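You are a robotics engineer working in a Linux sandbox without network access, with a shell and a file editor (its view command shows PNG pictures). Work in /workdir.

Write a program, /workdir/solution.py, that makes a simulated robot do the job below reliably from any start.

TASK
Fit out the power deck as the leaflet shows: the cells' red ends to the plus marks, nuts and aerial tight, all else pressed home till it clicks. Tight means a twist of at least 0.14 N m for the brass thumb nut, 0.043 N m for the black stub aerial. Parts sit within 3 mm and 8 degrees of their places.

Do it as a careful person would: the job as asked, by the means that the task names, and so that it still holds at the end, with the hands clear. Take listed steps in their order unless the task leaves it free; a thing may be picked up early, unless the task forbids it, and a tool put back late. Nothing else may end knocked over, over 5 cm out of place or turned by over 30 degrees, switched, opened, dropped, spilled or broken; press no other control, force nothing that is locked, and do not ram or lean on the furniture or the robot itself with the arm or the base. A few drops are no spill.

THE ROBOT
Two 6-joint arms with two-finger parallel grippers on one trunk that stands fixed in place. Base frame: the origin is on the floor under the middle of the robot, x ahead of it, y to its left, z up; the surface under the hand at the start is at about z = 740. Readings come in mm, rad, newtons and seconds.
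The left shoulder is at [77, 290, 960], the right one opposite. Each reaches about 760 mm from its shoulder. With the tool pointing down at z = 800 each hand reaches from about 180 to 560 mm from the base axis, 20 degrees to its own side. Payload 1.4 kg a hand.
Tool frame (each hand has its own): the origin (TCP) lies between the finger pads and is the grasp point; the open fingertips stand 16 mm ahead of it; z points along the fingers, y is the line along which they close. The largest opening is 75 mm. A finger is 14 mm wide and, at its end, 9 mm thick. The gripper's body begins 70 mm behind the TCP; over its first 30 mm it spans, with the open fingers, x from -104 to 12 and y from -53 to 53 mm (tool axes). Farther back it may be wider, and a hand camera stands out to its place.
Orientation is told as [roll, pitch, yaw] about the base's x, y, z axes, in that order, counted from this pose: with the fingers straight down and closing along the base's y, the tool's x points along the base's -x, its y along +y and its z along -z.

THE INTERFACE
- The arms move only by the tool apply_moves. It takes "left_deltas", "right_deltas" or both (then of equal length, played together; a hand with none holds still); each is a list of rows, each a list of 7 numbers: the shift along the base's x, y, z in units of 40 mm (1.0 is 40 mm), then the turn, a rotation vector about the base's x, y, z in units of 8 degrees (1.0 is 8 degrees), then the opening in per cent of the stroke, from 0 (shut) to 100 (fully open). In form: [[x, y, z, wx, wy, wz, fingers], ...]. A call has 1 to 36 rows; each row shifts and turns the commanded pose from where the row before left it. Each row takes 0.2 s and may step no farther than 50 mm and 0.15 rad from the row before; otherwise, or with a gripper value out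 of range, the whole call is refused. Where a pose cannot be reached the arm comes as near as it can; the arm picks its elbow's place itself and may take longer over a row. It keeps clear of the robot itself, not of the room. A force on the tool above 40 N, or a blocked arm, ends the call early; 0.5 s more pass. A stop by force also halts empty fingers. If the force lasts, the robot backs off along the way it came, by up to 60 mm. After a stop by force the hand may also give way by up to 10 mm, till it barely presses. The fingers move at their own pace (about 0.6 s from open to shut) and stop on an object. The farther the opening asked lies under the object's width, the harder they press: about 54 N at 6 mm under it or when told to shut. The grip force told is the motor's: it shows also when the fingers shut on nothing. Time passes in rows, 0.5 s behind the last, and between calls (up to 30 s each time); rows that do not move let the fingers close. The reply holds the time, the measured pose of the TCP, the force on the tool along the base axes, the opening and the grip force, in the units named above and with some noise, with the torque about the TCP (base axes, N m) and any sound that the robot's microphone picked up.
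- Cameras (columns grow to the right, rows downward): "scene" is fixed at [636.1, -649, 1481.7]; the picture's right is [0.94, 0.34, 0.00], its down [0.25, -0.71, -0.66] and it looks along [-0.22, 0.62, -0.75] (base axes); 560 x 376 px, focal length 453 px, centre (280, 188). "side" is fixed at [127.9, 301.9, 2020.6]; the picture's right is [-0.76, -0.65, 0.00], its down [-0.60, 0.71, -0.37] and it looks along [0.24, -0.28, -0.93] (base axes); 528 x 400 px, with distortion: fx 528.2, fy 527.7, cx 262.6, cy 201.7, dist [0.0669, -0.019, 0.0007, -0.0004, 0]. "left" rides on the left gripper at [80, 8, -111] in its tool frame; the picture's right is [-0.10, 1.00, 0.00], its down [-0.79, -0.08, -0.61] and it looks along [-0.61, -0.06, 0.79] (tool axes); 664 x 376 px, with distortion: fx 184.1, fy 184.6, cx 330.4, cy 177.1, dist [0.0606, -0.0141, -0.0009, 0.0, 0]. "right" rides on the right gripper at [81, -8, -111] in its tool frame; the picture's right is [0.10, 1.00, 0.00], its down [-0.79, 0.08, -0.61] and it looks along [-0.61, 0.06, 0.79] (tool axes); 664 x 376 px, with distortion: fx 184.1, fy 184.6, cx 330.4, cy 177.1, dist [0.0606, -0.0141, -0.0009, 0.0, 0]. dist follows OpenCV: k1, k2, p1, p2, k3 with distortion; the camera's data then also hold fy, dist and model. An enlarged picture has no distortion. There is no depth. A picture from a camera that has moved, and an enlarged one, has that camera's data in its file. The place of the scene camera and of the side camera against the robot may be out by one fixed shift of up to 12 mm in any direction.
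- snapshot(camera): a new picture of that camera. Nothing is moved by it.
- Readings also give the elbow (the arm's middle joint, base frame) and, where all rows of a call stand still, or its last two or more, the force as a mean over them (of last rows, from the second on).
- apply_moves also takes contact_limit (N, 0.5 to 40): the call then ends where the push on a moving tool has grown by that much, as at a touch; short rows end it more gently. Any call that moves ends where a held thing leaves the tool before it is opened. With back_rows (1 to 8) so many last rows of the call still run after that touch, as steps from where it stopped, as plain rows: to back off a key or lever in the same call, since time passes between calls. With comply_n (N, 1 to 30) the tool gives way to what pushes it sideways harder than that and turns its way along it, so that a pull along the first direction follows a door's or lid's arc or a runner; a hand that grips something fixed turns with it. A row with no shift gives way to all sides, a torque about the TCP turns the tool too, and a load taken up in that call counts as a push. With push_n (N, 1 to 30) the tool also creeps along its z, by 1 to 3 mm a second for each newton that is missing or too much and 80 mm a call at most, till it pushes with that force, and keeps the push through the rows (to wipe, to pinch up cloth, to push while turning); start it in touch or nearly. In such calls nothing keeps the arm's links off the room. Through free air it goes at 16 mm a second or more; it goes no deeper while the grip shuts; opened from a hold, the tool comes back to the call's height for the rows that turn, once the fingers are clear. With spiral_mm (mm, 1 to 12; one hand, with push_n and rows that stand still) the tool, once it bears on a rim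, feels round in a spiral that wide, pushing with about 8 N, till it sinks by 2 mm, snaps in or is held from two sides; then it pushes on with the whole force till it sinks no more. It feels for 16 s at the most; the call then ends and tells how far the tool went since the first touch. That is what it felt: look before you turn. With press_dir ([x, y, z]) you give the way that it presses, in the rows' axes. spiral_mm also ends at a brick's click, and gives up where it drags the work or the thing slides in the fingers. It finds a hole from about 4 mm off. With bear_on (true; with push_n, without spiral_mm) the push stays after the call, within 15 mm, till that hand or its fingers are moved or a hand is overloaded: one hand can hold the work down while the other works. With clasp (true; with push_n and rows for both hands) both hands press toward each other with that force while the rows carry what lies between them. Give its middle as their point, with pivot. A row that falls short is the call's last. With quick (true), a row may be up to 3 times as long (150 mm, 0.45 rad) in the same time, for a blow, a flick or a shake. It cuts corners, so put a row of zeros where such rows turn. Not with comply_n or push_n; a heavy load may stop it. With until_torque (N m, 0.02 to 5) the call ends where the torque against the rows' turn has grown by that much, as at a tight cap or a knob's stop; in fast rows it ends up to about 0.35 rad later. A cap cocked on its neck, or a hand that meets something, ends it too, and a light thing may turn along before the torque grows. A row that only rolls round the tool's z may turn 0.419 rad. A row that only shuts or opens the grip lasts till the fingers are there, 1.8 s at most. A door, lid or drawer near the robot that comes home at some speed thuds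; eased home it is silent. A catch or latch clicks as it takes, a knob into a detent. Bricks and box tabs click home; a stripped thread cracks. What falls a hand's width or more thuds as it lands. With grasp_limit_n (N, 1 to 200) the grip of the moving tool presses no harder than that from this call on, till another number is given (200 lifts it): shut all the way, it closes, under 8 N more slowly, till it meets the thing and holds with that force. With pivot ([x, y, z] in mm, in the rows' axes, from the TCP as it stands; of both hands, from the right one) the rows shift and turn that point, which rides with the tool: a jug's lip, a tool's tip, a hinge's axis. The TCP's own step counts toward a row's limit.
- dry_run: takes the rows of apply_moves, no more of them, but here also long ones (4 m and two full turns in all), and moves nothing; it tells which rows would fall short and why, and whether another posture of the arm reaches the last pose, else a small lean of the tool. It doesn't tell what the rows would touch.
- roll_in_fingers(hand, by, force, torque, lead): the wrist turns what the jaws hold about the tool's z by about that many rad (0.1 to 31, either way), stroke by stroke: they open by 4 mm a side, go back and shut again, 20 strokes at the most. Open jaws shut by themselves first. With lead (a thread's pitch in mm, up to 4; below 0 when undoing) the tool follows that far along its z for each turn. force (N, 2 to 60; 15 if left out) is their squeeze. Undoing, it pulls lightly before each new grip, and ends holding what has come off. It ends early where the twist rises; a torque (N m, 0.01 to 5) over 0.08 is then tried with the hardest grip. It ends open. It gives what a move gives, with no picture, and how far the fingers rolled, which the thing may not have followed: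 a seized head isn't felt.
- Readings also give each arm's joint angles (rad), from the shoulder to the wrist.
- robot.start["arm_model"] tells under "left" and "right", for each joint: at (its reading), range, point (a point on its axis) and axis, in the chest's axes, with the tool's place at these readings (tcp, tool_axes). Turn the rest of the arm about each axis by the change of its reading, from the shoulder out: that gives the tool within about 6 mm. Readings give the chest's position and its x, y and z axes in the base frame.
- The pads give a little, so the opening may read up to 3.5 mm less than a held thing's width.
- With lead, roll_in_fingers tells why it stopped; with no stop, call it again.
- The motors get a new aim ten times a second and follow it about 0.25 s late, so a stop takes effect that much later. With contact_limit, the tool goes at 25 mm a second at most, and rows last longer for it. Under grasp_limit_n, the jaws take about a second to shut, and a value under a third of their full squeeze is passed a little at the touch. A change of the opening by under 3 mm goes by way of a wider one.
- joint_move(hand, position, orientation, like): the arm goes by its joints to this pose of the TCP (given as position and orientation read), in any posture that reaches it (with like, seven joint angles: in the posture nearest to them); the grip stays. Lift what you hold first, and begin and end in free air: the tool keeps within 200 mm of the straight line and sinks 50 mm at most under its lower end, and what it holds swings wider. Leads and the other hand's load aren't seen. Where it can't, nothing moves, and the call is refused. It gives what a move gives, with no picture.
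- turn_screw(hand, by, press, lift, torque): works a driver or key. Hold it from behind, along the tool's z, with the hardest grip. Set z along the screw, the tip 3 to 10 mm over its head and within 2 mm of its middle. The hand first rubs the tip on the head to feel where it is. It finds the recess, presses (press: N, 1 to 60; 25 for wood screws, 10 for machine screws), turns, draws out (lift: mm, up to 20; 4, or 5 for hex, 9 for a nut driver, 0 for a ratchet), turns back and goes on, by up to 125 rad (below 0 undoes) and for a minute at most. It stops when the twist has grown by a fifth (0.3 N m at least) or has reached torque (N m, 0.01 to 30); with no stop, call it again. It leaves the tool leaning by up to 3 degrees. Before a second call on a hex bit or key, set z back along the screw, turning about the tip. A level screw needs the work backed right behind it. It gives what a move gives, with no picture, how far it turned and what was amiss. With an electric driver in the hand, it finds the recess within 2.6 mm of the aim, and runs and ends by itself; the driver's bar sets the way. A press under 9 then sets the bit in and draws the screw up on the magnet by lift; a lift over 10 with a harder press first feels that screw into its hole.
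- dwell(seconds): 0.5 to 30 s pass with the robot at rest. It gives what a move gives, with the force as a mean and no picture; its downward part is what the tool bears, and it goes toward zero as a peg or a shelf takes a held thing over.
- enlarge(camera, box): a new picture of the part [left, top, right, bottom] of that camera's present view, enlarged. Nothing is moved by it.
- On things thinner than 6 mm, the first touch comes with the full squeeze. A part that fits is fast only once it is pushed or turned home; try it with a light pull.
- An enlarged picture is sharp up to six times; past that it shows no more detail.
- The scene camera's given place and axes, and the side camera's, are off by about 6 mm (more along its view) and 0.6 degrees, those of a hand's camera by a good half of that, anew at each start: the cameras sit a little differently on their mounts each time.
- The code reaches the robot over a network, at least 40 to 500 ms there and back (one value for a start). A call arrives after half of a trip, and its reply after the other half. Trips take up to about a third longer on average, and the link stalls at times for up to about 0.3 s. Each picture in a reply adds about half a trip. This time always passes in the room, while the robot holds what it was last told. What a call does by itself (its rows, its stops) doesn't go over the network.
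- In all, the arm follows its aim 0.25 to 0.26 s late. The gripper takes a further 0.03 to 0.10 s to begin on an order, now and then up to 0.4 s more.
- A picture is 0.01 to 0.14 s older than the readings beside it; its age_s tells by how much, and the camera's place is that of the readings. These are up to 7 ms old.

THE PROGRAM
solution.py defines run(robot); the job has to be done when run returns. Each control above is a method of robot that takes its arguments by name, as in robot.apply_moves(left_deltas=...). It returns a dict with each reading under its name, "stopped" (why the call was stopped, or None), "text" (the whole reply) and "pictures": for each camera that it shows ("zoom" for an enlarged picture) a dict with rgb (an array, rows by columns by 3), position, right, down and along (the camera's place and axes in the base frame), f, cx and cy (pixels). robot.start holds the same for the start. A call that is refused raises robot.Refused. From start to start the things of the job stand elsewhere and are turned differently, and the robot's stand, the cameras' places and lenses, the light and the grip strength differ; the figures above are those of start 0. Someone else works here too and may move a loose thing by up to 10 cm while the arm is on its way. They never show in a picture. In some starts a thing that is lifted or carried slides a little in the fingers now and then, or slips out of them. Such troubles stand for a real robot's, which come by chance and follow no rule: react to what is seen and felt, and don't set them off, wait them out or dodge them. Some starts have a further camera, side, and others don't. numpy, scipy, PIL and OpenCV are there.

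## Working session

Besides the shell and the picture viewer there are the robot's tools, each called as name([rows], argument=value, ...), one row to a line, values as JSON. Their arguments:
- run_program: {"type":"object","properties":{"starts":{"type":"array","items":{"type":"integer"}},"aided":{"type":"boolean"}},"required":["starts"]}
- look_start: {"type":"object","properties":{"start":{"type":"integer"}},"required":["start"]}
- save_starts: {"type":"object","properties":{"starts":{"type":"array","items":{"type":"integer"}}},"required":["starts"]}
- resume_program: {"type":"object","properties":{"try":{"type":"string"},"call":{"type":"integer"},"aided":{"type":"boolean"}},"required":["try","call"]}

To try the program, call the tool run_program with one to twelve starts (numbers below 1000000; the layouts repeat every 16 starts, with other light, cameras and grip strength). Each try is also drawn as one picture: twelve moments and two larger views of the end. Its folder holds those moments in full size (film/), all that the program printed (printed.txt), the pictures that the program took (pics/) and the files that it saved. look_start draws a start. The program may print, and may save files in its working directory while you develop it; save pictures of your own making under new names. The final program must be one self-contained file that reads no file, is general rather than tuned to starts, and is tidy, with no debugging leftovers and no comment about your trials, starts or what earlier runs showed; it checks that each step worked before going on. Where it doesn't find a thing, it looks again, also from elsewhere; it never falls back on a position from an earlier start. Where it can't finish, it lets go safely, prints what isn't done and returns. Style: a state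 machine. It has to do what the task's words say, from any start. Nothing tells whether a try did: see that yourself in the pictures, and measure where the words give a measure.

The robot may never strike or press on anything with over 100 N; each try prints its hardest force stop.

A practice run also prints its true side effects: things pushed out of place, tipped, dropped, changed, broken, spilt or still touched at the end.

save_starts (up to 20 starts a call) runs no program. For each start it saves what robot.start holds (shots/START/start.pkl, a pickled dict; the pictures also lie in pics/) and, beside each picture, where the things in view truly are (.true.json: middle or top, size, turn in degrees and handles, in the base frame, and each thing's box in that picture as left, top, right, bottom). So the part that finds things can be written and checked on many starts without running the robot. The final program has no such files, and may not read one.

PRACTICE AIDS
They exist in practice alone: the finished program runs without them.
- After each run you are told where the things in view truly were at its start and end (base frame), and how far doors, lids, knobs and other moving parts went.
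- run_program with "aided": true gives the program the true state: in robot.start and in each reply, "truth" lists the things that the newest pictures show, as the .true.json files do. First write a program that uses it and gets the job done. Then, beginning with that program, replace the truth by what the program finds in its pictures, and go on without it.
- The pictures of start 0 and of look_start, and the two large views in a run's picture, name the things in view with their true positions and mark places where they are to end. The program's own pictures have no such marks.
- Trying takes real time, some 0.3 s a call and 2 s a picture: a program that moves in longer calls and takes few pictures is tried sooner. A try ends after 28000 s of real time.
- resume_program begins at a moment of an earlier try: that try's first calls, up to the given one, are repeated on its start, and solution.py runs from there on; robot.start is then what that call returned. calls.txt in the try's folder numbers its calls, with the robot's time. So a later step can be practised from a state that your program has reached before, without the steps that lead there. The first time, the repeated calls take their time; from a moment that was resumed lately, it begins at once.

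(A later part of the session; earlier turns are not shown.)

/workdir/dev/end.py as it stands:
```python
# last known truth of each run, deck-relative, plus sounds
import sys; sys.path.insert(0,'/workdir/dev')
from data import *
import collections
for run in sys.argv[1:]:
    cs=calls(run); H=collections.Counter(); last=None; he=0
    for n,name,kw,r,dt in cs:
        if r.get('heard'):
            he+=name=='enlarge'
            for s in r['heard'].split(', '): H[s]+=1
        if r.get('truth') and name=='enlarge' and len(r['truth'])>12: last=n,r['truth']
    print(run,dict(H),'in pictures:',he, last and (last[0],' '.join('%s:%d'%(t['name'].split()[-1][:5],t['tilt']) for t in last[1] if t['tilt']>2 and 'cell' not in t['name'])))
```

```bash
cd /workdir && cat src/k_job.py | sed -n 1,420p
```

```text
# ---------------------------------------------------------------------------
# The job, as a state machine: each state is a method that returns the next
# ---------------------------------------------------------------------------

TIME_LIMIT = 6000
MOST_TRIES, MOST_REPLANS, MOST_REVIEWS, MOST_TROUBLES = 14, 5, 25, 60
PIVOT_GRIP, STROKE_GRIP = 2.5, 30


class Progress:
    """How far the work on one part has come, and what has been tried.

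    Once the part is on its seat, `rise` is how much too high it shows and `felt_rise` how much too high it feels.
    """

    def __init__(self, seats, clicks):
        self.kind, self.seats, self.clicks_before = seats[0].kind, seats, clicks
        self.mishaps, self.puts, self.misses, self.probe = [], [], [], np.zeros(2)
        self.tries = self.searches = self.pushes = 0
        self.slant = self.rise = 0.0
        self.placed = self.tight = self.stood_pull = self.in_review = False
        self.felt_rise = None


def next_probe(misses, sight):
    """The likeliest place for a part's guides, given where they were not. Pictures are least sure along their sight."""
    grid = np.moveaxis(np.mgrid[-12:13, -12:13] / 4, 0, -1)
    along, across = grid @ unit(sight[:2]), grid @ unit([-sight[1], sight[0]])
    belief = np.exp(-np.hypot(along, across / 0.65))
    for miss in misses:
        belief *= 1 - 0.9 * np.exp(-((grid - miss) ** 2).sum(2) ** 2)
    return grid[np.unravel_index(ndimage.gaussian_filter(belief, 2.0).argmax(), belief.shape)]


class Job:

    def __init__(self, robot):
        self.ear = Ear()
        self.hands = [Hand(robot, side, self.ear) for side in ('left', 'right')]
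        self.postures = [(kind, kind.usual) for kind in (*KINDS, STAND)]
        self.bench = self.part = self.thing = self.move = self.focus = self.sought = self.failure = None
        self.troubles, self.reviews, self.suspects = 0, 0, []

    # ----- what several states need -----

    @property
    def able_hands(self):
        return [hand for hand in self.hands if hand.deck_sightings > 2]

    @property
    def empty_seats(self):
        return [seat for seat in SEATS if not self.bench or seat not in self.bench.fitted]

    @property
    def clicked(self):
        """Whether the present part has clicked, with no pop since."""
        return self.ear.last_click > self.part.clicks_before

    @property
    def clicks_owed(self):
        """How many of the fitted parts have popped loose, by the count of clicks and pops."""
        return sum(seat.kind.clicks for seat in self.bench.fitted) - self.ear.clicks + self.ear.pops

    def planner(self, thing, least_room):
        return Planner(self.bench, self.able_hands, thing, self.part.seats, self.part.mishaps, self.part.puts, least_room)

    def seat_at(self, where, slack=1):
        """The empty seat that a part at this pose sits in, and its goal there; or None."""
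        kind = self.part.kind
        for seat, symmetry in itertools.product(self.part.seats, kind.symmetries):
            offset = difference(self.bench.goal(seat) @ symmetry, where) / slack
            if norm(offset[:2]) < 2 and offset[2] < kind.entry and norm(offset[3:]) < 9 * DEG:
                return seat, self.bench.goal(seat) @ symmetry
        return None

    def travel(self, hand, target):
        """Bring a hand to a pose by a safe way, once the other is out of the way."""
        for other in self.hands:
            if other is not hand and norm(other.tool[:3, 3] - other.home[:3, 3]) > 40:
                other.swing(*route(other, self.bench.obstacles(), other.home))
        try:
            hand.swing(*route(hand, self.bench.obstacles(), target))
        except Trouble:
            hand.model.barred += [] if hand.held else [target]
            raise

    def look_at(self, point, slant=0.0):
        """Observe the bench round a point with the hand that sees it best, if there is a place to look from."""
        obstacles = self.bench.obstacles()
        options = [(*viewpoint(hand, obstacles, point, slant), hand) for hand in self.able_hands]
        _, tool, hand = min(options, key=lambda option: option[0] + 60 * (norm(option[2].tool - option[2].home) < 40))
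        if tool is not None:
            hand.opening = 12
            self.travel(hand, tool)
            self.bench.observe(hand, point, [(kind, posture) for kind, posture in self.postures if self.bench.loose_count(kind)])

    def widen_search(self, kind):
        """From now on look for parts of this kind however they may lie."""
        self.postures += [(kind, posture) for posture in kind.postures if (kind, posture) not in self.postures]

    def spot_deck(self, hand):
        """Search what a hand's camera shows for the deck; its pose, or None."""
        picture, rough = hand.look(apply(hand.tool, [-45, 0, 220]), 950), []
        cues = Cues(picture, 3, 10, picture.covered(hand.blockers()))
        for pixel in np.mgrid[30:picture.size[0]:60, 30:picture.size[1]:60].reshape(2, -1).T:
            place = ground(picture, hand.camera, pixel)
            if place[0] > 200 and min(norm((place - other.kinematics.foot)[:2]) for other in self.hands) < 540:
                rough.append(DECK.usual.match(cues, hand.camera, pixel))
        for score, where in sorted(rough, key=lambda match: -match[0])[:2]:
            if score:
                picture = hand.look(where[:3, 3], 500)
                guesses = [inv(hand.camera) @ where @ pose(turn=rot_z(flip)) for flip in (0, math.pi)]
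                fits = [locate(picture, DECK.shape, guess, np.linalg.inv(spread(guess, 15, [3, 3, 5])), hand.blockers())
                        for guess in guesses]
                worse, fit = sorted(fits, key=lambda fit: fit.score)
                log('deck', hand.side, worse.score, fit.score, fit.count)  # dev
                if fit.score > max(0.62, worse.score + 0.08) and fit.count > 300:
                    deck = level(hand.camera @ fit.pose, DECK_Z)
                    hand.model.learn(hand.q, hand.sense, deck, fit.pose, fit.doubt(0.25, 0.08))
                    return deck
        return None

    def measure_held(self, doubt, toward=(0, 0, 0), guesses=()):
        """Measure the held part between the fingers, near one of some guesses, and the hand against the deck."""
        hand, load = self.move.hand, self.move.hand.held
        view = self.bench.view(hand, apply(hand.tool, load.middle) + toward, 75 + 1.2 * load.kind.radius, deck_hides=False)
        tool, kind = hand.tool, load.kind

        def match_at(where, doubt, turn):
            lever = motion_at((tool @ where)[:3, 3] - apply(tool, [0, 0, 10]))
            covariance = np.linalg.inv(spread(tool, [doubt, 0.4, doubt], [1, turn, 1]))
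            return Match(view, Thing(kind, tool @ where, lever @ covariance @ lever.T), search=True)

        def matches():
            if kind in FUSES:
                # A fuse's top face fits at any slant, so its slants are tried one by one and weighed by the edges they explain.
                yield max((match_at(guess, doubt, 2) for guess in guesses or [load.pose]), key=lambda match: match.fit.support)
                slants = [load.pose @ turned_about(kind.middle, rot_y(slant * DEG)) for slant in range(-30, 31, 6)]
                yield max((match_at(slant, 6, 2) for slant in slants), key=lambda match: match.fit.support)
                return
            if kind.radius < 22 or not kind.fold:
                # A small part's pitch hardly shows, so it counts as unchanged unless another pitch fits far better.
                steady = match_at(load.pose, doubt, 0.03)
                pitched = match_at(load.pose, doubt, 3 * doubt) if steady.fit.score < 0.89 else steady
                yield pitched if pitched.fit.score > steady.fit.score + 0.11 else steady
            else:
                yield match_at(load.pose, doubt, 3 * doubt)
            yield match_at(load.pose, 6, 18 if kind.fold else 7)

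        for match in matches():
            log('held', match.agreement, match.fit.score, difference(load.pose, inv(tool) @ match.thing.pose) / [1, 1, 1, DEG, DEG, DEG], hand.gap, load.gauged)  # dev
            if match.agreement > 0.4 and load.may_lie_at(inv(tool) @ match.thing.pose):
                load.update(inv(tool) @ match.thing.pose, hand.model.mount)
                break

    def has_slid(self):
        slid = untwist(self.move.hand.held.pose @ self.move.grasp.held)
        return norm(slid[:3]) > 4 or norm(slid[3:]) > 6 * DEG

    def offset(self):
        """How far the held part is from its goal."""
        return difference(self.move.goal, self.move.hand.tool @ self.move.hand.held.pose)

    def tool_for(self, shift):
        """The tool's pose that holds the part at its goal, shifted by so much."""
        return shifted(self.move.goal, shift) @ inv(self.move.hand.held.pose)

    def gauge_at(self, height):
        """Take in that the held part touches something at this height above its goal."""
        hand = self.move.hand
        log('  gauge', self.offset()[:3] @ self.bench.deck[:3, :3], height, hand.force)  # dev
        hand.held.pose = inv(hand.tool) @ at_height(hand.tool @ hand.held.pose, hand.camera, self.move.goal[2, 3] + height)
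        hand.held.gauged = True

    def comes_free(self, point):
        """Lift the held part a little. If its seat comes along, the part is caught in it and goes back down."""
        hand, kind = self.move.hand, self.part.kind
        touch, pops = hand.tool, self.ear.pops
        hand.line(shifted(touch, [0, 0, min(6.5, kind.entry)]))
        raised = self.bench.raised(hand, point)
        log('  pull', raised, hand.force, hand.lag[:3], self.ear.pops - pops)  # dev
        if raised > 2.2 or (kind.thread and self.ear.pops > pops):
            hand.line(touch)
            return False
        return True

    def let_go(self, thing, extra=0.0):
        """Take the load off, open the fingers till they are free, and lift them clear of a thing."""
        hand = self.move.hand
        hand.line(hand.tool)
        width, hand.held = hand.held.width if hand.held else hand.gap, None
        hand.grip(width + 2 * RELEASE_PLAY + extra)
        for _ in range(3):
            if hand.squeeze > 1.5 and hand.gap > hand.opening - 1:
                log('  wedged', hand.gap, hand.opening, hand.squeeze)  # dev
                hand.grip(hand.gap + 4)
        top = apply(thing.pose, thing.kind.shape.corners)[:, 2].max()
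        closing = hand.tool[:3, 1]
        up = closing * (closing @ DOWN) - DOWN
        hand.shift(up / up[2] * max(15, top + 10 - apply(hand.tool, [0, 0, 16])[2]), pace=8)

    # ----- states that get to know the bench -----

    def find_deck(self):
        for azimuth in (None, 0.6, 0.0, -0.6, 1.0):
            for hand in sorted(self.hands, key=lambda hand: abs(hand.tool[1, 3])):
                if azimuth is not None:
                    facing = pose(hand.kinematics.foot, rot_z(-azimuth * np.sign(hand.kinematics.foot[1])))
                    hand.swing(facing @ pose([290, 0, 990], TOOL_DOWN))
                deck = self.spot_deck(hand)
                if deck is not None:
                    self.bench = Bench(deck)
                    return self.calibrate
                if azimuth is not None:
                    hand.swing(hand.home)
        return self.give_up('the deck was not found')

    def calibrate(self):
        """Let each arm learn its errors from pictures of its own fingers and of the deck."""
        bench = self.bench
        for hand in (hand for hand in self.hands if hand.deck_sightings < 8):
            for opening in (46, 26):
                hand.grip(opening)
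                hand.sight(hand.look(apply(hand.tool, [0, 0, 10]), 80), fingertips(hand.gap), np.eye(4), on_tool=True)
            poses = calibration_poses(hand, bench)
            for _ in range(14):
                poses = [tool for tool in poses if hand.model.margin(tool) > 0.1]
                if not poses or hand.deck_sightings >= 8:
                    break
                gains = [information_gain(hand, bench.deck, tool) - 0.002 * norm((tool - hand.tool)[:3, 3]) for tool in poses]
                self.travel(hand, poses.pop(int(np.argmax(gains))))
                picture = hand.look(bench.deck[:3, 3], 340)
                if hand.sight(picture, bench.assembly, bench.deck, hand.blockers()):
                    hand.balance = hand.balance * white_balance(picture, DECK.shape, inv(hand.camera) @ bench.deck) ** 0.6
            log('errors', hand.side, len(poses), hand.balance, hand.model.errors / np.where(hand.model.SPREAD > 1, 1, DEG))  # dev
        if not self.able_hands:
            return self.give_up('the cameras could not be set by the deck')
        self.focus, self.sought = bench.deck[:3, 3], {kind: bench.loose_count(kind) for kind in KINDS}
        return self.survey

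    def survey(self):
        """Look over the bench, outward from the focus, till what is sought is found."""
        bench = self.bench
        missing = [kind for kind in self.sought if sum(t.quality > SURE for t in bench.loose(kind)) < self.sought[kind]]
        if not missing or self.failure:
            return self.choose
        for thing in (t for kind in missing for t in bench.loose(kind) if t.quality <= SURE and not t.examined):
            thing.examined = True
            self.look_at(thing.middle)
            return self.survey
        distance = np.linalg.norm(bench.places - bench.deck[:3, 3], axis=2)
        reach = np.min([np.linalg.norm((bench.places - hand.kinematics.foot)[..., :2], axis=2) for hand in self.hands], 0)
        wanted = ndimage.binary_opening(~bench.seen & (distance < 500) & (reach < 680) & (bench.places[..., 0] > 180), np.ones((3, 3)))
        if not wanted.any():
            return self.choose
        worth = wanted * np.exp(-np.linalg.norm(bench.places - self.focus, axis=2) / 120)
        worth = ndimage.gaussian_filter(worth, (16, 8), mode='constant')
        best = np.unravel_index(worth.argmax(), worth.shape)
        self.look_at(bench.places[best], self.part.slant if self.part else 0.0)
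        if (bench.seen & wanted).sum() < 100:
            bench.seen[max(best[0] - 25, 0):best[0] + 26, max(best[1] - 15, 0):best[1] + 16] = True
        return self.survey

    def search(self):
        """Start a new survey for a part that is not where it was thought to be, each time from another side."""
        part = self.part
        part.searches += 1
        if part.searches > 5:
            return self.give_up(f'the {part.kind.name} was not found')
        self.widen_search(part.kind)
        self.sought, part.slant = {part.kind: 1}, (0.0, 0.6, -0.6)[(part.searches - 1) % 3]
        self.bench.seen[:] = False
        return self.survey

    # ----- states that fetch a part -----

    def choose(self):
        """Take the leaflet's next part, and have a fresh look at where it lies."""
        self.move, seats = None, self.empty_seats
        if not seats or self.failure:
            return self.finish
        if max(hand.time for hand in self.hands) > TIME_LIMIT:
            return self.give_up('the time is up')
        part = self.part = self.part or Progress([seat for seat in seats if seat.kind is seats[0].kind], self.ear.clicks)
        things = self.bench.loose(part.kind)
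        if not things:
            return self.search
        self.focus = things[0].middle
        self.look_at(self.focus, part.slant)
        things = [thing for thing in self.bench.loose(part.kind) if thing.quality > (SURE if part.searches < 2 else 0.4)]
        if not things:
            return self.search
        self.thing = min(things, key=lambda thing: norm(thing.middle - self.focus))
        self.thing.pose = self.thing.settled().pose
        return self.plan

    def plan(self):
        """Decide which hand takes the part, how, and where to."""
        part, thing = self.part, self.thing
        part.tries += 1
        if part.tries > MOST_TRIES:
            return self.give_up(f'the {part.kind.name} would not go in')
        thing.pose = shifted(thing.pose, [0, 0, max(0, TABLE_Z - thing.kind.lowest(thing.pose))])
        for least_room in (0.3, -1.5, -6):
            move = self.planner(thing, least_room).fetching()
            if move.hand:
                self.move = move
                m = self.move; log('plan', part.kind.name, m.hand.side, 'tilt', m.grasp.tilt / DEG, 'cost', m.cost, 'seat', m.seat and m.seat.pose[:3, 3], 'width', m.grasp.width, untwist(inv(m.grasp.tool))[:3], least_room, 'rank', m.rank, 'up', thing.pose[2, :3], 'rough' * m.grasp.rough)  # dev
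                return self.approach
        log('no plan', part.kind.name, untwist(self.thing.pose))  # dev
        part.tries += 2
        part.slant = 0.6 if part.slant <= 0 else -0.6
        return self.choose

    def approach(self):
        """Bring the open fingers near the part and measure it from there."""
        bench, move, hand, thing = self.bench, self.move, self.move.hand, self.thing
        hand.opening = move.grasp.opening
        planned = move.start @ move.grasp.tool
        self.travel(hand, planned @ STANDOFF)
        view = bench.view(hand, thing.middle, 70 + 2 * thing.kind.radius)
        others = [other.blocker(view.camera) for other in bench.things if other is not thing and other.near(thing, 20)]
        match = Match(view, Thing(thing.kind, move.start), others, search=True)
        log('close', match.agreement, match.fit.score, difference(move.start, match.thing.pose) / [1, 1, 1, DEG, DEG, DEG], 'lowest', thing.kind.lowest(match.thing.pose) - TABLE_Z)  # dev
        rivals = [Match(view, other, others, search=True) for other in thing.lookalikes() if match.agreement < 0.75]
        rival = max(rivals, key=lambda rival: rival.agreement, default=match)
        if rivals: log('  rivals', [round(r.agreement, 2) for r in rivals])  # dev
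        if rival.agreement > max(0.5, match.agreement + 0.1):
            thing.pose, thing.runners_up = rival.thing.settled().pose, []
            return self.plan
        if match.agreement < 0.35:
            self.part.mishaps.append((hand, planned))
            bench.doubted.append(thing)
            return self.choose
        thing.pose = move.start = match.thing.settled().pose
        thing.runners_up = []
        if self.seat_at(thing.pose) and self.part.pushes < 3:
            move.seat, move.goal = self.seat_at(thing.pose)
            self.part.placed = True
            bench.things.remove(thing)
            return self.inspect
        target, obstacles = thing.pose @ move.grasp.tool, bench.obstacles(without=thing)
        room, planned_room = (obstacles.clearance(gripper(hand.opening), tool)[0] for tool in (target, planned))
        reachable = all(hand.model.margin(shifted(target, [0, 0, rise])) > 0 for rise in (0, 30))
        return self.pick if reachable and room > min(0, planned_room) - 1.5 else self.plan

    def pick(self):
        """Close the fingers on the part and lift it."""
        move, hand, grasp, part = self.move, self.move.hand, self.move.grasp, self.part
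        target = move.start @ grasp.tool
        foot = part.kind.lowest(move.start)
        spare = apply(target, gripper(grasp.opening).corners)[:, 2].min() - foot
        by_touch = spare < 3 and foot < TABLE_Z + 5
        hand.settle(target @ pose([0, 0, -14]), within=0.8)
        met = hand.advance(shifted(target, [0, 0, 2 * by_touch]), target[:3, 2], 4)
        if by_touch and not met:
            met = hand.advance(shifted(target, [0, 0, -spare - 3]))
        if met:
            hand.line(shifted(hand.tool, [0, 0, 0.5]))
        miss = apply(inv(target), hand.tool[:3, 3])
        if miss[2] > -4:
            hand.grip(0)
        log('pick', 'miss', miss, 'touch', by_touch, met, 'gap', hand.gap, hand.force)  # dev
        least, most = (3, grasp.opening - 3) if grasp.rough else (grasp.width - 4.5, grasp.width + (0.2 if part.tries < 5 else 2))
        if not least < hand.gap < most:
            part.mishaps.append((hand, target))
            hand.grip(grasp.opening)
            hand.line(target @ STANDOFF)
            return self.choose
        hand.held = Load(part.kind, shifted(inv(grasp.held), -miss * [1, 0, not met]), grasp.width)
        if grasp.rough:
            hand.held.width, hand.held.replans = hand.gap + 1, MOST_REPLANS
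        self.bench.things.remove(self.thing)
        part.pushes, part.felt_rise, part.stood_pull, part.in_review = 0, None, False, False
        if self.seat_at(move.start, 2) and not self.comes_free(move.start[:3, 3]):
            move.seat, move.goal = self.seat_at(move.start, 2)
            part.placed = part.stood_pull = True
            return self.press
        hand.shift([0, 0, 25])
        return self.carry

    def carry(self):
        move, hand, part = self.move, self.move.hand, self.part
        if move.stroke:
            return self.pivot
        if move.seat is None:
            self.travel(hand, self.tool_for([0, 0, 18]))
            return self.put_down
        part.misses, part.probe, part.clicks_before = [], np.zeros(2), self.ear.clicks
        self.travel(hand, self.tool_for(self.bench.beside(move.seat) + [0, 0, part.kind.entry + 14]))
        return self.gauge if part.kind.thread else self.align

    def replan(self):
        """Decide anew what to do with the part in the hand, as it now lies between the fingers."""
        hand, load, part = self.move.hand, self.move.hand.held, self.part
        planner = self.planner(Thing(load.kind, hand.tool @ load.pose), -1.8)
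        pick = Move(0.0, hand, Grasp(inv(load.pose), inv(load.pose), load.width, round(load.width + 7), load.tilt, 0.0))
        part.tries += 0.5
        load.replans += 1
        move = Move(math.inf)
        if load.replans <= MOST_REPLANS and part.tries < MOST_TRIES and not self.failure:
            move = planner.direct([pick])
            move.cost -= 3
            move = planner.staged([pick], 0, move)
        move = move if move.hand else planner.riddance(pick)
        if not move.hand:
            return self.set_down
        log('replan', 'tilt', move.grasp.tilt / DEG, 'cost', move.cost, move.seat and move.seat.pose[:3, 3], bool(move.stroke))  # dev
        self.move = move
        return self.carry

    def pivot(self):
        """Stand a fuse up between the fingers: hold it lightly and push its blades against a wall."""
        hand, load, stroke = self.move.hand, self.move.hand.held, self.move.stroke
        out, along = stroke.wall[:3, :2].T
        self.travel(hand, shifted(stroke.tools[0], 5 * out + [0, 0, 12]))
        self.measure_held(2)
        if self.has_slid():
```

```bash
cd /workdir && export OPENBLAS_NUM_THREADS=1 && python3 dev/end.py $(ls runs | grep ^024_) 2>&1 | cut -c1-260
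```

```text
024_start259 {'snap': 12, 'pop': 1} in pictures: 0 (1121, '')
024_start264 {'snap': 12, 'pop': 1} in pictures: 0 (1022, '')
024_start273 {'snap': 12, 'pop': 1} in pictures: 0 (1004, '')
024_start283 {'snap': 9} in pictures: 0 (1362, 'drive:66 recei:90')
024_start295 {'snap': 10, 'thud': 1, 'pop': 1} in pictures: 0 (1219, 'fuse:90 link:90')
024_start319 {'snap': 6} in pictures: 0 (1130, 'drive:90 modul:165 relay:90')
024_start320 {'snap': 12, 'pop': 1} in pictures: 0 (1076, '')
024_start345 {'snap': 12, 'pop': 1} in pictures: 0 (952, '')
024_start354 {'snap': 13, 'pop': 2} in pictures: 0 (1030, '')
024_start358 {'snap': 14, 'pop': 3} in pictures: 0 (907, '')
024_start364 {'snap': 12, 'pop': 2} in pictures: 0 (1010, '')
024_start365 {'snap': 12, 'pop': 1} in pictures: 0 (887, '')
```

```bash
cd /workdir && cat src/k_job.py | sed -n 420,800p
```

```text
        if self.has_slid():
            return self.replan
        before = inv(load.pose)
        stroke = Stroke(stroke.wall, stroke.lean, before)
        log('pivot', 'wall', apply(inv(self.bench.deck), stroke.wall[:3, 3]), 'lean', stroke.lean / DEG, 'slant', slant_of(before) / DEG, 'by', stroke.angle / DEG, 'hinge', hinge(before), apply(load.pose, hinge(before)))  # dev
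        hand.settle(shifted(stroke.tools[0], 2 * out), within=0.8)
        hand.grip(0, squeeze=PIVOT_GRIP)
        arc = np.array([tool[:3, 3] for tool in stroke.tools])
        for _ in range(24):
            here = hand.tool[:3, 3]
            short = (here - arc[-1]) @ out
            rise = np.interp(1.2 - here @ out, -arc @ out, arc[:, 2]) - here[2]
            log('   stroke', 'short', short, 'rise', rise, 'F', hand.force @ stroke.wall[:3, :3], 'lag', hand.lag[:3] @ stroke.wall[:3, :3], hand.gap, hand.squeeze)  # dev
            if short < -0.5 or hand.lag[:3] @ out < -20:
                break
            hand.shift(-out * min(2, short + 1.5) + 0.4 * along * ((arc[0] - here) @ along) + [0, 0, 0.8 * rise])
        done = np.interp(-here @ out, -arc @ out, np.linspace(0, stroke.angle, len(arc)))
        hand.line(shifted(hand.tool, 5 * out + [0, 0, 2]))
        hand.grip(0)
        self.measure_held(1.5, guesses=[inv(pivoted(before, done + more * DEG)) for more in range(-14, 9, 4)])
        log('   now slant', slant_of(inv(load.pose)) / DEG, 'tip', load.pose[:3, 3], 'tilt', math.acos((hand.tool @ load.pose)[2, 2]) / DEG)  # dev
        return self.replan

    def put_down(self):
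        """Put the part on the table, to take it up again in a better grip."""
        hand = self.move.hand
        self.measure_held(2)
        hand.line(self.tool_for([0, 0, 6]))
        return self.set_down

    def set_down(self):
        """Lower the part till it touches something, and let it go."""
        hand = self.move.hand
        thing = Thing(hand.held.kind, hand.tool @ hand.held.pose)
        hand.advance(shifted(hand.tool, [0, 0, TABLE_Z - 5 - thing.kind.lowest(thing.pose)]))
        thing.pose = hand.tool @ hand.held.pose
        log('down', thing.kind.lowest(thing.pose) - TABLE_Z)  # dev
        self.let_go(thing, 2)
        self.bench.things.append(thing)
        self.widen_search(thing.kind)
        self.part.puts.append(self.move.rank)
        return self.choose

    # ----- states that fit a part -----

    def gauge(self):
        """Touch down beside the stud, to learn how far the part stands out of the fingers."""
        hand, part = self.move.hand, self.part
        beside = self.bench.beside(self.move.seat)
        self.measure_held(2, 8 * DOWN)
        if self.has_slid():
            return self.replan
        hand.settle(self.tool_for(beside + [0, 0, part.kind.entry + 3]), within=1.0)
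        hand.advance(self.tool_for(beside + 7 * DOWN), step=2.5)
        hand.bear(4.5)
        self.measure_held(1, 5 * DOWN)
        if hand.force[2] > 2.5 and abs(self.offset()[2]) < 5.5:
            self.gauge_at(0)
        hand.line(self.tool_for(beside + [0, 0, part.kind.entry + 5]))
        if hand.held.gauged:
            hand.settle(self.tool_for([0, 0, part.kind.entry + 5]), within=1.0)
        return self.align

    def align(self):
        """Bring the part squarely over its seat, by what the camera shows of both."""
        hand, kind = self.move.hand, self.part.kind
        above = [*self.part.probe, kind.entry + 5]
        for doubt in (2, 1, 1):
            self.measure_held(doubt, 8 * DOWN)
            if self.has_slid() or (kind.thread and not hand.held.gauged):
                return self.replan
            miss = self.offset() - [*above, 0, 0, 0]
            log('align', miss / [1, 1, 1, DEG, DEG, DEG], self.part.probe)  # dev
            if norm(miss[:2]) < 1.0 and abs(miss[2]) < 3 and norm(miss[3:]) < min(2 * DEG, 0.6 / kind.radius):
                break
            hand.settle(self.tool_for(above), within=0.8)
        return self.insert

    def insert(self):
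        """Lower the part into its guides."""
        hand, kind, pops = self.move.hand, self.part.kind, self.ear.pops
        if kind.thread:
            hand.grip(0, squeeze=kind.thread.starting_grip)
        hand.advance(self.tool_for([*self.part.probe, -2]), step=2.5)
        if kind.thread:
            hand.bear(4.5)
        else:
            for force, below in ((8, math.inf), (16, (kind.entry - 1) * kind.clicks)):
                if kind.caught < self.offset()[2] < below and not self.clicked:
                    hand.press(force)
        log('  at', self.offset()[:3] @ self.bench.deck[:3, :3], self.offset()[3:] @ self.bench.deck[:3, :3] / DEG, 'F', hand.force, 'lag', hand.lag[:3])  # dev
        if self.offset()[2] > kind.caught and not (self.ear.pops > pops if kind.thread else self.clicked):
            return self.feel
        self.part.placed = True
        hand.shift(-0.7 * hand.lag[:3] * [1, 1, 0])
        return self.start_thread if kind.thread else self.press

    def feel(self):
        """The part seems to have landed on the rim of its guides: note where, lift it, and choose where to try next."""
        move, hand, part, kind = self.move, self.move.hand, self.part, self.part.kind
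        self.measure_held(1, 5 * DOWN)
        if abs(self.offset()[2] - kind.entry) < 2 and not hand.held.gauged:
            self.gauge_at(kind.entry)
        part.misses.append(self.offset()[:2])
        touch = hand.tool
        if not self.comes_free(move.goal[:3, 3]):
            part.placed = True
            return self.start_thread if kind.thread else self.press
        if self.offset()[2] < kind.entry + 2.5:
            hand.shift([0, 0, kind.entry + 5 - self.offset()[2]])
        if len(part.misses) > 7:
            part.tries += 2
            part.mishaps.append((hand, touch))
            hand.held.gauged = False
            hand.held.replans += 2
            return self.replan
        part.probe = next_probe(part.misses, move.goal[:3, 3] - hand.camera[:3, 3])
        hand.settle(self.tool_for([*part.probe, kind.entry + 5]), within=0.8)
        return self.align

    def press(self):
        """Push the part home, still holding it."""
        hand = self.move.hand
        if self.part.kind.clicks and (not self.clicked or self.offset()[2] > 3):
            hand.press(20)
        if hand.force[2] < 5:
            hand.bear(7)
        log('  pressed', self.clicked, self.offset()[2], hand.force)  # dev
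        return self.release

    def release(self):
        self.let_go(Thing(self.part.kind, self.move.goal), 2 * bool(self.part.kind.thread))
        return self.inspect

    def inspect(self):
        """Look at the part on its seat, and go on by what shows."""
        bench, move, part, kind = self.bench, self.move, self.part, self.part.kind
        view = bench.view(move.hand, apply(move.goal, kind.middle), 75 + 1.2 * kind.radius, deck_hides=False)
        covariance = np.linalg.inv(spread(np.eye(4), [0.5, 0.5, 2], 2))
        match = max((Match(view, Thing(kind, shifted(move.goal, [0, 0, rise]), covariance),
                           [(bench.assembly, inv(view.camera) @ bench.deck, -0.3)], search=True)
                     for rise in (0, 4)), key=lambda match: match.agreement)
        offset = difference(move.goal, match.thing.pose)
        log('  result', kind.name, match.agreement, offset[:3] @ bench.deck[:3, :3], offset[3:] / DEG, self.clicked or part.tight)  # dev
        there = match.agreement > 0.3 and norm(offset[:2]) < 2.5 and -3.5 < offset[2] < kind.entry + 3
        part.rise, tilt = offset[2] * there, norm(offset[3:5]) * there
        if kind.thread:
            home = part.tight and part.rise < (7 if move.seat.on else 3)
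        elif not kind.clicks:
            home = there and part.rise < 2 and tilt < 1.5 * DEG
        elif part.felt_rise is None:
            home = self.clicked and part.rise < 1.8 and tilt < 4 * DEG and not part.misses
        else:
            home = abs(part.felt_rise) < 3.3 and (self.clicked or (there and (part.stood_pull or part.in_review)))
        if home:
            return self.seated
        is_host = any(seat.on is move.seat for seat in bench.fitted)
        if not (there or is_host or (kind.clicks and self.clicked)):
            return self.lost
        part.pushes += 1
        if kind.thread:
            return self.screw if part.pushes < 5 else self.give_up(f'the {kind.name} would not tighten')
        if part.pushes < 3:
            return self.push_home
        if is_host or part.stood_pull:
            return self.seated
        self.thing, part.placed = match.thing, False
        bench.things.append(self.thing)
        return self.plan

    def push_home(self):
        """Press on top of the part with the shut fingers, and feel how high it then stands."""
        move, kind = self.move, self.part.kind
        planner = self.planner(Thing(kind, move.goal), -1.0)
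        top = apply(move.goal, kind.button) + [0, 0, self.part.rise]
        tools = [pose(top, rot_z(yaw_of(move.goal) + yaw) @ rot_y(tilt) @ TOOL_DOWN) @ pose([0, 0, -16])
                 for yaw in np.arange(8) * math.pi / 4 for tilt in (0, -0.2, 0.2)]
        costs = [(planner.cost(hand, shifted(tool, 2 * DOWN), 0) + 30 * (1 + tool[2, 2]) + apart(tool, hand.tool) / 300, hand, tool)
                 for hand in self.able_hands for tool in tools]
        cost, hand, tool = min(costs, key=lambda option: option[0])
        if cost == math.inf:
            return self.inspect
        move.hand, hand.opening, clicks = hand, 8, self.ear.clicks
        self.travel(hand, shifted(tool, [0, 0, 12]))
        self.bench.view(hand, top, 110)
        hand.grip(0)
        hand.settle(shifted(tool, [0, 0, 4]), within=1.0)
        if hand.advance(shifted(tool, 8 * DOWN)):
            if self.ear.clicks == clicks:
                hand.press(23)
            hand.press(9)
        self.part.felt_rise = self.part.rise + hand.tool[2, 3] - tool[2, 3]
        log('  pushed', self.clicked, self.part.felt_rise, hand.force)  # dev
        hand.line(shifted(hand.tool, [0, 0, 14]))
        hand.grip(next((gap for gap in (34, 20) if planner.obstacles.clearance(gripper(gap), hand.tool)[0] > 2), 8))
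        return self.inspect

    def turning(self, hand, tool):
        """Poses of the tool round the seat's axis, counterclockwise, as far to both sides as the hand has room to go."""
        obstacles, shape = self.bench.obstacles(), gripper(round(self.part.kind.thread.width + 7))
        sides = []
        for sign in (-1, 1):
            tools = (turned_about(self.move.goal[:3, 3], rot_z(sign * 0.14 * k)) @ tool for k in range(sign > 0, 24))
            sides.append(list(itertools.takewhile(
                lambda other: hand.model.margin(other) > 0.08 and obstacles.clearance(shape, shifted(other, 2 * DOWN))[0] > 0.3, tools)))
        return sides[0][::-1] + sides[1]

    def start_thread(self):
        """Give the part its first turn while bearing on it, so that it stays on its stud."""
        hand = self.move.hand
        start = shifted(hand.tool, [*-self.offset()[:2], -1.5])
        tools = self.turning(hand, start)
        here = min(range(len(tools)), key=lambda k: apart(tools[k], start), default=0)
        log('  span', len(tools), here)  # dev
        hand.follow([hand.joints(tool) for tool in tools[here::-1]])
        log('  first', self.offset()[:3], hand.force, hand.torque)  # dev
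        return self.release

    def screw(self):
        """Run the part down its thread, stroke by stroke, till it resists."""
        move, kind = self.move, self.part.kind
        grips = [pose(move.goal[:3, 3] + [0, 0, kind.thread.height + 16], rot_z(yaw) @ TOOL_DOWN) for yaw in (0, 0.8, -0.8)]
        tools, hand = max(((self.turning(hand, grip), hand) for hand in self.able_hands for grip in grips),
                          key=lambda option: min(len(option[0]), 22) + 3 * (option[1] is move.hand))
        if len(tools) < 4:
            return self.give_up(f'there is no room to turn the {kind.name}')
        move.hand, hand.opening = hand, kind.thread.width + 7
        first = min(range(len(tools)), key=lambda k: abs(k - len(tools) / 2))
        self.travel(hand, shifted(tools[first], [0, 0, max(14, kind.top - kind.thread.height + 12)]))
        self.bench.view(hand, move.goal[:3, 3], 110)
        hand.settle(tools[first], within=1.0)
        twists = []
        for stroke in range(math.ceil(55 / (0.14 * len(tools)))):
            if not self.wind_back(tools[1 if stroke else first:], STROKE_GRIP):
                break
            hand.follow([hand.joints(shifted(tool, 2 * DOWN)) for tool in tools[-2::-1]])
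            twists.append(hand.twist)
            idle = min(np.median(twists), 0.08)
            log('  stroke', stroke, len(tools), 'twist %.3f' % hand.twist, 'T', hand.torque, 'F', hand.force, hand.lag[:3], hand.gap)  # dev
            rolled_off = hand.gap < kind.thread.width - 4 or norm(hand.lag[:2]) > 4
            if rolled_off or hand.torque[2] > 0.14 or hand.twist > idle + 0.1:
                self.part.tight = self.tighten(tools, idle)
                if self.part.tight:
                    break
        if self.part.tight and move.seat.on and self.clicks_owed > 0:
            hand.line(hand.tool)
            hand.press(14)
        return self.release

    def wind_back(self, tools, squeeze):
        """Open the fingers, turn them back and grip anew. Tells whether the part is between them."""
        hand, width = self.move.hand, self.part.kind.thread.width
        hand.grip(width + 7)
        hand.follow([hand.joints(tool) for tool in tools])
        hand.grip(0, squeeze=squeeze)
        return abs(hand.gap - width) < 4

    def tighten(self, tools, idle):
        """Grip the part hard and turn it on in small steps. Tells whether it took well over the twist asked for."""
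        hand, thread, twists = self.move.hand, self.part.kind.thread, [0.0, 0.0]
        self.wind_back(tools[1:], thread.final_grip)
        for tool in tools[-2::-1]:
            hand.follow([hand.joints(shifted(tool, DOWN))])
            twists.append((hand.twist - idle + hand.torque[2] - 0.04) / 2)
            log('  tighten', 'twist %.3f' % hand.twist, twists[-1], 'T', hand.torque, 'F', hand.force)  # dev
            if min(twists[-2:]) > 1.4 * thread.tight + 0.08:
                break
        return sorted(twists)[-2] > 1.15 * thread.tight + 0.04

    def seated(self):
        """Note the part as fitted. After a pop that no click has made good, its neighbours need another look."""
        bench, move, ear = self.bench, self.move, self.ear
        bench.set_fitted(move.seat, move.goal)
        if move.seat.kind in (BOARD, NUT):
            bench.measure_board(move.hand)
        if ear.popped_at is not None:
            self.suspects = sorted((seat for seat in bench.fitted if seat.kind.clicks and seat is not move.seat),
                                   key=lambda seat: norm((bench.goal(seat)[:3, 3] - ear.popped_at)[:2]))
        if self.clicks_owed <= 0 or not self.suspects or self.reviews == MOST_REVIEWS:
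            self.suspects = []
            ear.pops -= self.clicks_owed
        self.part = ear.popped_at = None
        return self.review if self.suspects else self.choose

    def review(self):
        """Press a part that may have come loose once more."""
        seat = self.suspects.pop(0)
        self.reviews += 1
        self.part = Progress([seat], self.ear.clicks)
        self.part.placed, self.part.in_review, self.part.pushes = True, True, 1
        self.move = Move(0.0, self.move.hand, goal=self.bench.deck @ self.bench.fitted[seat], seat=seat)
        self.bench.set_fitted(seat, None)
        log('review', seat.kind.name)  # dev
        return self.push_home

    # ----- states for when something has gone wrong, and the end -----

    def lost(self):
        """Search for a part that has left the hand or its seat, outward from the hand."""
        part = self.part
        part.placed = part.tight = part.in_review = part.stood_pull = False
        part.felt_rise, part.tries = None, part.tries + 1
        self.widen_search(part.kind)
        self.focus, self.sought = np.r_[self.move.hand.tool[:2, 3], TABLE_Z], {part.kind: self.bench.loose_count(part.kind)}
        self.bench.seen[:], self.move = False, None
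        return self.survey

    def recover(self, trouble):
        """Get clear after a stop or a slip, and take the work up again from how things now are."""
        self.troubles += 1
        log('TROUBLE', repr(trouble))  # dev
        if self.troubles > MOST_TROUBLES:
            return self.give_up(str(trouble)) if self.troubles < MOST_TROUBLES + 5 else None
        if self.failure and not self.bench:
            return None
        if self.part is None or self.move is None:
            return self.find_deck if self.bench is None else self.calibrate if self.sought is None else self.survey
        hand, load = self.move.hand, self.move.hand.held
        if self.part.placed:
            return self.release
        self.part.mishaps.append((hand, hand.tool))
        if not load and hand.opening < hand.gap - 1:
            hand.grip(hand.gap + 7)
        raised = lifted(hand, hand.tool, 25, 0)
        if hand.model.margin(raised) > 0:
            hand.line(raised)
        if load:
            hand.grip(0)
            load.gauged = False
            self.measure_held(4)
            return self.replan
        return self.lost if isinstance(trouble, Slip) else self.choose

    def give_up(self, why):
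        """Note why the job cannot be finished; the next state lets go of what is held."""
        self.failure = self.failure or why
        hand = self.move and self.move.hand
        return self.finish if not (hand and hand.held) else self.release if self.part.placed else self.replan

    def finish(self):
        """Take the hands clear of the work."""
        for hand in self.hands if self.bench else ():
            hand.swing(*route(hand, self.bench.obstacles(), hand.home))


def run(robot):
    job = Job(robot)
    state = job.find_deck
    while state:
        try:
            state = state()
        except (Trouble, robot.Refused, ArithmeticError, ValueError) as trouble:
            state = functools.partial(job.recover, trouble)
    if job.empty_seats:
        print(f'Stopped: {job.failure}. Not fitted:', ', '.join(seat.kind.name for seat in job.empty_seats))
    else:
        print('The power deck is fitted out.')
```

```bash
cd /workdir && export OPENBLAS_NUM_THREADS=1 && cat dev/show.sh; cat dev/sum.py | head -40; python3 dev/sum.py 024_start364 024_start283 024_start295 024_start319 2>&1 | cut -c1-330
```

```text
#!/bin/bash
# show.sh run from to [grep -v pattern]
awk -v a=$2 -v b=$3 '$1>=a && $1<=b' /workdir/runs/$1/dbg.txt | grep -v "route.*\[0\]" | grep -Ev "${4:-zzzz}" | sed -E 's/ +/ /g; s/stopped in row ([0-9]+) \((left|right) hand\): the force on the tool changed.*/STOP \1/' | cut -c1-${W:-200}
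import sys,re
for run in sys.argv[1:]:
    out=[];last=None
    for l in open(f'/workdir/runs/{run}/dbg.txt'):
        m=re.match(r'(\d+) +(.*)',l)
        if not m:
            if 'Error' in l: out.append(l.strip()[:80])
            continue
        n,t=m[1],re.sub(' +',' ',m[2]); s=None
        if k:=re.match(r'plan (?:\w+ )?(\w{3,4})\w* ([lr])\w+ tilt ([\d.]+) cost ([\d.]+) seat (None)?',t): s='\n %s %s %s%.0f(%.1f)%s'%(n,k[1],k[2].upper(),float(k[3]),float(k[4]),'>' if k[5] else '')
        elif k:=re.match(r'replan tilt ([\d.]+) cost ([\d.]+) (None)?',t): s='%s:r%.0f%s'%(n,float(k[1]),'>' if k[3] else '')
        elif k:=re.match(r'result [a-z ]+([\d.]+) \[ ?(\S+) (\S+) (\S+) ?\] .* (\w+)$',t): s='%s:=%s/%.1f/%s'%(n,k[1],float(k[4]),k[5][0])
        elif t.startswith('said'): s='%s:%s'%(n,'LEFT' if 'left the tool' in t else 'STOP' if 'stopped' in t else t[5:].strip()[:12])
        elif t.startswith('TROUBLE'): s='T:'+t[17:30]
        elif t.startswith('GIVE'): s='%s:GIVEUP(%s)'%(n,t[8:28])
        elif t.startswith('pivot'): s=n+':P'
        elif t.startswith('no plan'): s=n+':noplan'
        elif t.startswith('observe'): s='o'
        elif t.startswith('stroke ') and 'twist' in t: s='s'
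        elif t.startswith('tighten'): s='t'
        elif t.startswith('over'): s='v'
        elif t.startswith('pushed'): s=n+':push'
        elif t.startswith('at '): s='@'
        elif t.startswith('TIME'): s='TIME'
        if s:
            if out and out[-1].split('*')[0]==s: out[-1]='%s*%d'%(s,int((out[-1].split('*')+[1])[1])+1)
            else: out.append(s)
    print('---',run,' '.join(out))
--- 024_start364 o*11 
 70 boar L0(0.5) @ 96:=0.7/0.2/F o 
 99 nut L0(0.4) @ 135:=0.49/4.3/F s*10 t*3 188:=0.6/0.1/T o 
 191 nut L0(0.4) @ 231:=0.67/4.3/F s*9 t*6 283:=0.62/-0.1/T o 
 286 cell L41(4.0)> o 
 309 cell L0(0.1) @ 335:snap 339:=0.83/0.2/T o 
 341 cell L8(0.1) @ 366:snap 370:=0.77/-0.3/T o 
 372 clam L0(0.0) @ 399:snap @ 405:=0.94/1.5/T 416:push 419:=0.92/2.5/T o 
 421 char L8(2.2) 442:snap @ 448:=0.83/0.9/T o 
 450 driv L0(0.1) 470:snap @ 476:=0.87/0.4/T o 
 478 driv L8(0.3) @ 511:=0.86/1.4/F 518:snap 518:push 521:=0.85/0.5/T o 
 523 fuse L90(7.0)> o 
 548 fuse L41(3.6) 565:P @ 597:snap 601:=0.76/0.9/T o 
 603 fuse L15(8.9)> o 
 627 fuse L41(4.0) 642:P @ 676:snap 680:=0.85/1.8/T 691:push 694:=0.66/0.2/T o 
 696 rela L30(2.9) @ 720:snap 724:=0.89/-0.0/T o 
 726 rece L8(0.8) 747:snap @ 753:=0.67/1.2/T o 
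 755 link L22(1.8) 776:snap @ 781:=0.72/0.6/T o 
 783 aeri L0(0.1) 811:pop @ 819:=0.84/2.7/F s*5 t*3 855:=0.83/-1.4/T 864:snap 864:push 865:pop 867:=0.55/3.9/F 879:push 882:=0.78/-1.0/F 895:push 898:=0.58/-0.8/F 911:push 914:=0.75/-0.2/F 925:push 928:=0.91/0.3/F 939:push 942:=0.84/0.6/F 954:push 957:=0.84/0.5/F 969:push 972:=0.88/0.6/F 983:push 986:=0.74/-1.1/F 996:push 999:=0
--- 024_start283 o*10 
 66 boar L8(0.7) @ 94:=0.67/0.2/F o 
 98 nut R0(0.4) @ 137:=0.66/3.9/F s*9 t*4 188:=0.74/0.1/T o 
 192 nut L0(0.4) @ 232:=0.69/4.4/F s*9 275:LEFT s t*4 286:=0.76/0.3/T o 
 289 cell L0(3.1)> o 
 311 cell L0(0.1) @ 347:snap 351:=0.89/0.2/T o 
 353 cell L0(0.7) @ 391:snap 395:=0.72/1.0/T o 
 398 clam R15(3.0) 426:snap @ 431:=0.97/0.2/T o 
 433 char R0(0.5) 452:snap @ 457:=0.88/0.8/T o 
 459 driv R0(0.1) T:pped on purpo o*2 
 475 driv R98(5.0)> o 
 490 driv R112(5.0)> o 
 506 driv R90(7.0)> o 
 533 driv R0(0.1) 559:snap @ 565:=0.9/0.7/T o*3 
 571 driv R105(4.6)> o 
 586 driv R98(5.0)> o 
 601 driv L120(5.2)> o 
 619 driv R82(6.4)> o 
 645 driv R15(1.2) o*25 
 705 driv L0(1.5) o 
 710 driv R0(1.6) o 
 715 driv R15(2.0) o 
 719 driv L0(2.5) o 
 724 driv R0(2.6) o 729:GIVEUP(many tries) o 
 732 fuse L41(3.9) 749:P @ 783:snap 787:=0.8/-1.0/T o 
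 790 fuse R49(4.1) 806:P @ 836:snap 840:=0.81/0.3/T o 
 842 rela R30(1.7) 864:snap @ 869:=0.92/0.3/T o 
 872 rece L8(5.9)> o 
 894 rece L0(8.6) o 
 908 rece L98(12.4)> 
 910 rece L112(12.6)> 
 912 rece L120(12.7)> o 
 936 rece L142(19.1)> o 
 957 rece L98(16.9)> o 
 980 rece L98(20.4)> o 
 1005 rece L98(23.9)> o 
 1029 rece L98(27.4)> o 1054:GIVEUP(many tries) o 
 1057 link R30(1.9) 1069:LEFT T:art slipped o o*2 
 1074 link R15(14.0)> o 
 1096 link L52(6.1)> o 
 1121 link L0(0.0) 1140:snap @ 1147:=0.75/-0.7/T o 
 1150 aeri R0(2.1) T:pped on purpo o*2 
 1167 aeri R45(6.7)> o 
 1191 aeri R0(2.1) 1269:r0> o 
 1281 aeri L0(2.0) 1362:GIVEUP(many tries)
--- 024_start295 o*18 
 91 boar L0(0.5) @ 127:=0.66/-0.1/F o 
 130 nut L30(4.4)> o 
 153 nut R0(0.4) @ 190:=0.61/4.4/F s*9 t*5 241:=0.74/0.2/T o 
 244 nut L0(0.4) @ 282:=0.54/4.3/F s*10 t*3 335:=0.7/-0.6/T o 
 338 cell L0(3.1)> o 
 358 cell L0(0.1) @ 383:snap 387:=0.87/-0.1/T o 
 389 cell L8(0.1) @ 419:snap 423:=0.75/0.2/T o 
 426 clam R22(1.6) 446:snap @ 452:=0.98/0.9/T o 
 455 char L30(5.2)> T:pped on purpo o*2 
 471 char L30(9.8)> o 
 496 char R30(3.3) 518:snap @ 524:=0.77/0.5/T o 
 527 driv L0(0.1) 551:snap @ 557:=0.88/0.9/T o 
 559 driv L0(0.1) 579:snap @ 587:=0.82/0.3/T o*46 
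 690 fuse R15(13.2)> o 
 707 fuse R45(14.4)> o 
 719 fuse R30(16.2)> o 
 744 fuse R41(4.0) o 748:GIVEUP(many tries) o 
 750 fuse R90(7.4)> o 
 774 fuse L41(4.0) 789:P @ 822:snap 826:=0.69/0.6/T o 
 829 rela R30(2.2) @ 852:snap 856:=0.93/0.6/T o 
 859 rece L0(5.9)> o 
 879 rece L22(2.9) 905:snap @ 910:=0.59/0.1/T o 
 912 link R0(0.0) 924:thud T:pped on purpo o*75 1112:GIVEUP(many tries) o 
 1115 aeri R0(0.1) @ 1162:pop 1166:=0.76/0.9/F s*5 t*3 1205:=0.78/2.0/T 1214:snap 1216:push 1219:=0.52/1.0/T
--- 024_start319 o*10 
 66 boar L0(0.6) @ 97:=0.55/0.3/F o 
 100 nut L0(0.4) @ 143:=0.48/4.8/F s*10 t*3 197:=0.51/0.0/T o 
 200 nut R0(0.6) @ 243:=0.73/4.2/F s*9 t*4 293:=0.84/0.8/T o 
 297 cell L0(0.1) @ 327:snap 331:=0.77/0.6/T o 
 334 cell R22(3.5)> o 
 357 cell L8(0.1) @ 386:snap 390:=0.72/0.0/T o 
 393 clam R0(0.2) T:pped on purpo o*2 
 411 clam R15(7.1)> o 
 424 clam R30(7.3)> T:art slipped o o*2 
 441 clam R15(8.3)> o 
 463 clam L0(0.0) 481:snap @ 487:=0.99/-0.2/T o 
 490 char R0(0.5) @*10 628:r31 @*7 726:=0.29/9.9/F o*55 
 859 char R15(14.6)> o 
 871 char L30(10.9)> o 
 876 char R30(13.4)> o 
 881 char R30(13.8)> o 
 885 char L45(14.3)> o 
 890 char R45(19.4)> o 
 895 char L45(19.7)> o 900:GIVEUP(many tries) o 
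 902 driv L0(0.6) 926:snap @ 932:=0.7/1.9/T 947:push 950:=0.71/1.2/T o 
 952 driv L0(9.8) o 
 966 driv R0(14.1) 
 969 driv R30(11.7) o 
 973 driv L30(11.7) o 
 978 driv R0(12.7) o 
 983 driv L0(12.8) o 
 988 driv R30(14.8) o 
 993 driv L30(14.8) o 
 998 driv R0(15.2) o 
 1003 driv L0(15.6) o 1008:GIVEUP(many tries) o 
 1010 fuse L52(5.4) 1025:P 1041:P @ 1073:snap 1077:=0.59/-1.7/T o 
 1080 fuse R41(5.0) 1097:P @ 1126:snap 1130:=0.8/0.6/T
```

```bash
cd /workdir && export OPENBLAS_NUM_THREADS=1 && W=190 dev/show.sh 024_start364 783 900 'sight|route|stroke |see ' | head -90; cat dev/tr.py | head -30
```

```text
783 observe left [ 81.17 243.38 22.17] [('aerial', 0.9)]
783 plan aerial left tilt 0.0 cost 0.1 seat [ 9. 0. 15.1] width 13.8 [ 0. -0. 29.5] 0.3 rank None up [-0. -0. 1.] 
785 close 0.83 0.88 [-0.55 -0.38 -4.28 -0.34 0.16 1.13] lowest -4.32
793 pick miss [0.15 0.43 0.35] touch False False gap 12.2 [0.11 0.19 1.48]
796 held 0.77 0.84 [-0.54 -0.15 -0.77 -0.1 -0. 0.03] 12.2 False
804 held 0.68 0.77 [-0.01 0.06 0.03 0. 0. -0.01] 12.2 False
804 gauge [-16.82 -0.2 -2.11] 0 [ 2. -0.6 4.8]
807 held 0.69 0.78 [-1.07 0.11 1.71 -0.21 -0. 0.03] 12.2 True
807 align [-0.18 0.29 -0.61 0.26 -0.26 -0.2 ] [0. 0.]
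811 said pop
813 at [ 0.03 -0.19 3.22] [ 0.37 -0.01 -0.45] F [ 0.5 -0.5 4.8] lag [ 0.35 0.09 -0.29]
814 span 30 15
815 first [-0.28 1.47 3.17] [ 0.8 -1.1 8. ] [-0.05 0.09 0.03]
819 result aerial 0.84 [-0.1 0.28 2.73] [ 1.8 -1.78 0.11] False
846 tighten twist 0.157 0.11 T [0.08 0.04 0.17] F [0.1 0.1 3.5]
847 tighten twist 0.242 0.17 T [0.03 0.01 0.22] F [-1.9 -0.1 0.2]
848 tighten twist 0.185 0.15 T [0.01 0. 0.24] F [-1.4 -0.1 1.1]
850 push 44.37 [-0.4 0.8 10.5] [ 0.43 0.51 -1.71] 12.5
851 push 44.57 [ 0.5 1.6 15. ] [ 0.57 0.81 -3.43] 12.5
855 result aerial 0.83 [-0.41 -0.41 -1.36] [-0.01 0.08 0.02] True
855 review receiver
864 said snap
864 push 31.66 [-1. 1.8 13.2] [ 2.84 -0.54 -1.72] 0.0
864 pushed True 0.66 [-1. 1.8 13.2]
865 said pop
867 result receiver 0.55 [ 0.05 -0.91 3.91] [ 3.96 0.87 -1.06] False
867 review red fuse
876 push 46.0 [ 2. 1.4 13.4] [ 1.48 -0.02 -2.87] 0.1
877 push 46.02 [-0.7 2.4 16.2] [ 1.56 -0.01 -4.62] 0.1
878 push 46.15 [-0.4 3. 19.2] [ 1.76 -0.02 -6.36] 0.1
879 push 46.3 [-0.3 3.7 26.4] [ 2.17 -0.12 -7.49] 0.1
879 pushed False 1.3 [-0.3 3.7 26.4]
882 result red fuse 0.78 [ 0.07 0.02 -1.01] [ 0.12 0.49 -0.02] False
882 review blue fuse
891 push 45.9 [ 2.2 0.7 10.7] [ 0.49 -0.3 -3.02] 0.0
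892 push 45.92 [ 1.5 2.8 15.7] [ 0.55 -0.3 -4.39] 0.0
893 push 45.71 [ 0.1 2.6 18.3] [ 0.53 -0.61 -6.07] 0.0
894 push 45.93 [ 1.2 3.3 22.9] [ 0.82 -0.53 -7.64] 0.0
895 push 45.02 [ 2. 2.8 25.6] [ 2.33 -0.64 -8.39] 0.0
895 pushed False 0.02 [ 2. 2.8 25.6]
898 result blue fuse 0.58 [ 0.11 -0.11 -0.78] [ 0.9 0.44 -0.77] False
898 review arming link
import sys; sys.path.insert(0,'/workdir/dev')
from data import *
cs=calls(sys.argv[1]); last={}
for n,name,kw,r,dt in cs[int(sys.argv[2]):int(sys.argv[3])+1]:
    if name!='enlarge' and n: continue
    tr=r.get('truth') or []; tr=tr['things'] if isinstance(tr,dict) else tr
    s=' ; '.join('%s %s y%.0f t%s z%s'%(t['name'].split()[-1][:5],[round(x) for x in t['centre']],t['yaw'],t.get('tilt'),[round(x) for x in t['foot_top_z']]) for t in tr if any(w in t['name'] for w in sys.argv[4:]))
    if s!=last and s: print(n,s.replace(', ',' ')); last=s
```

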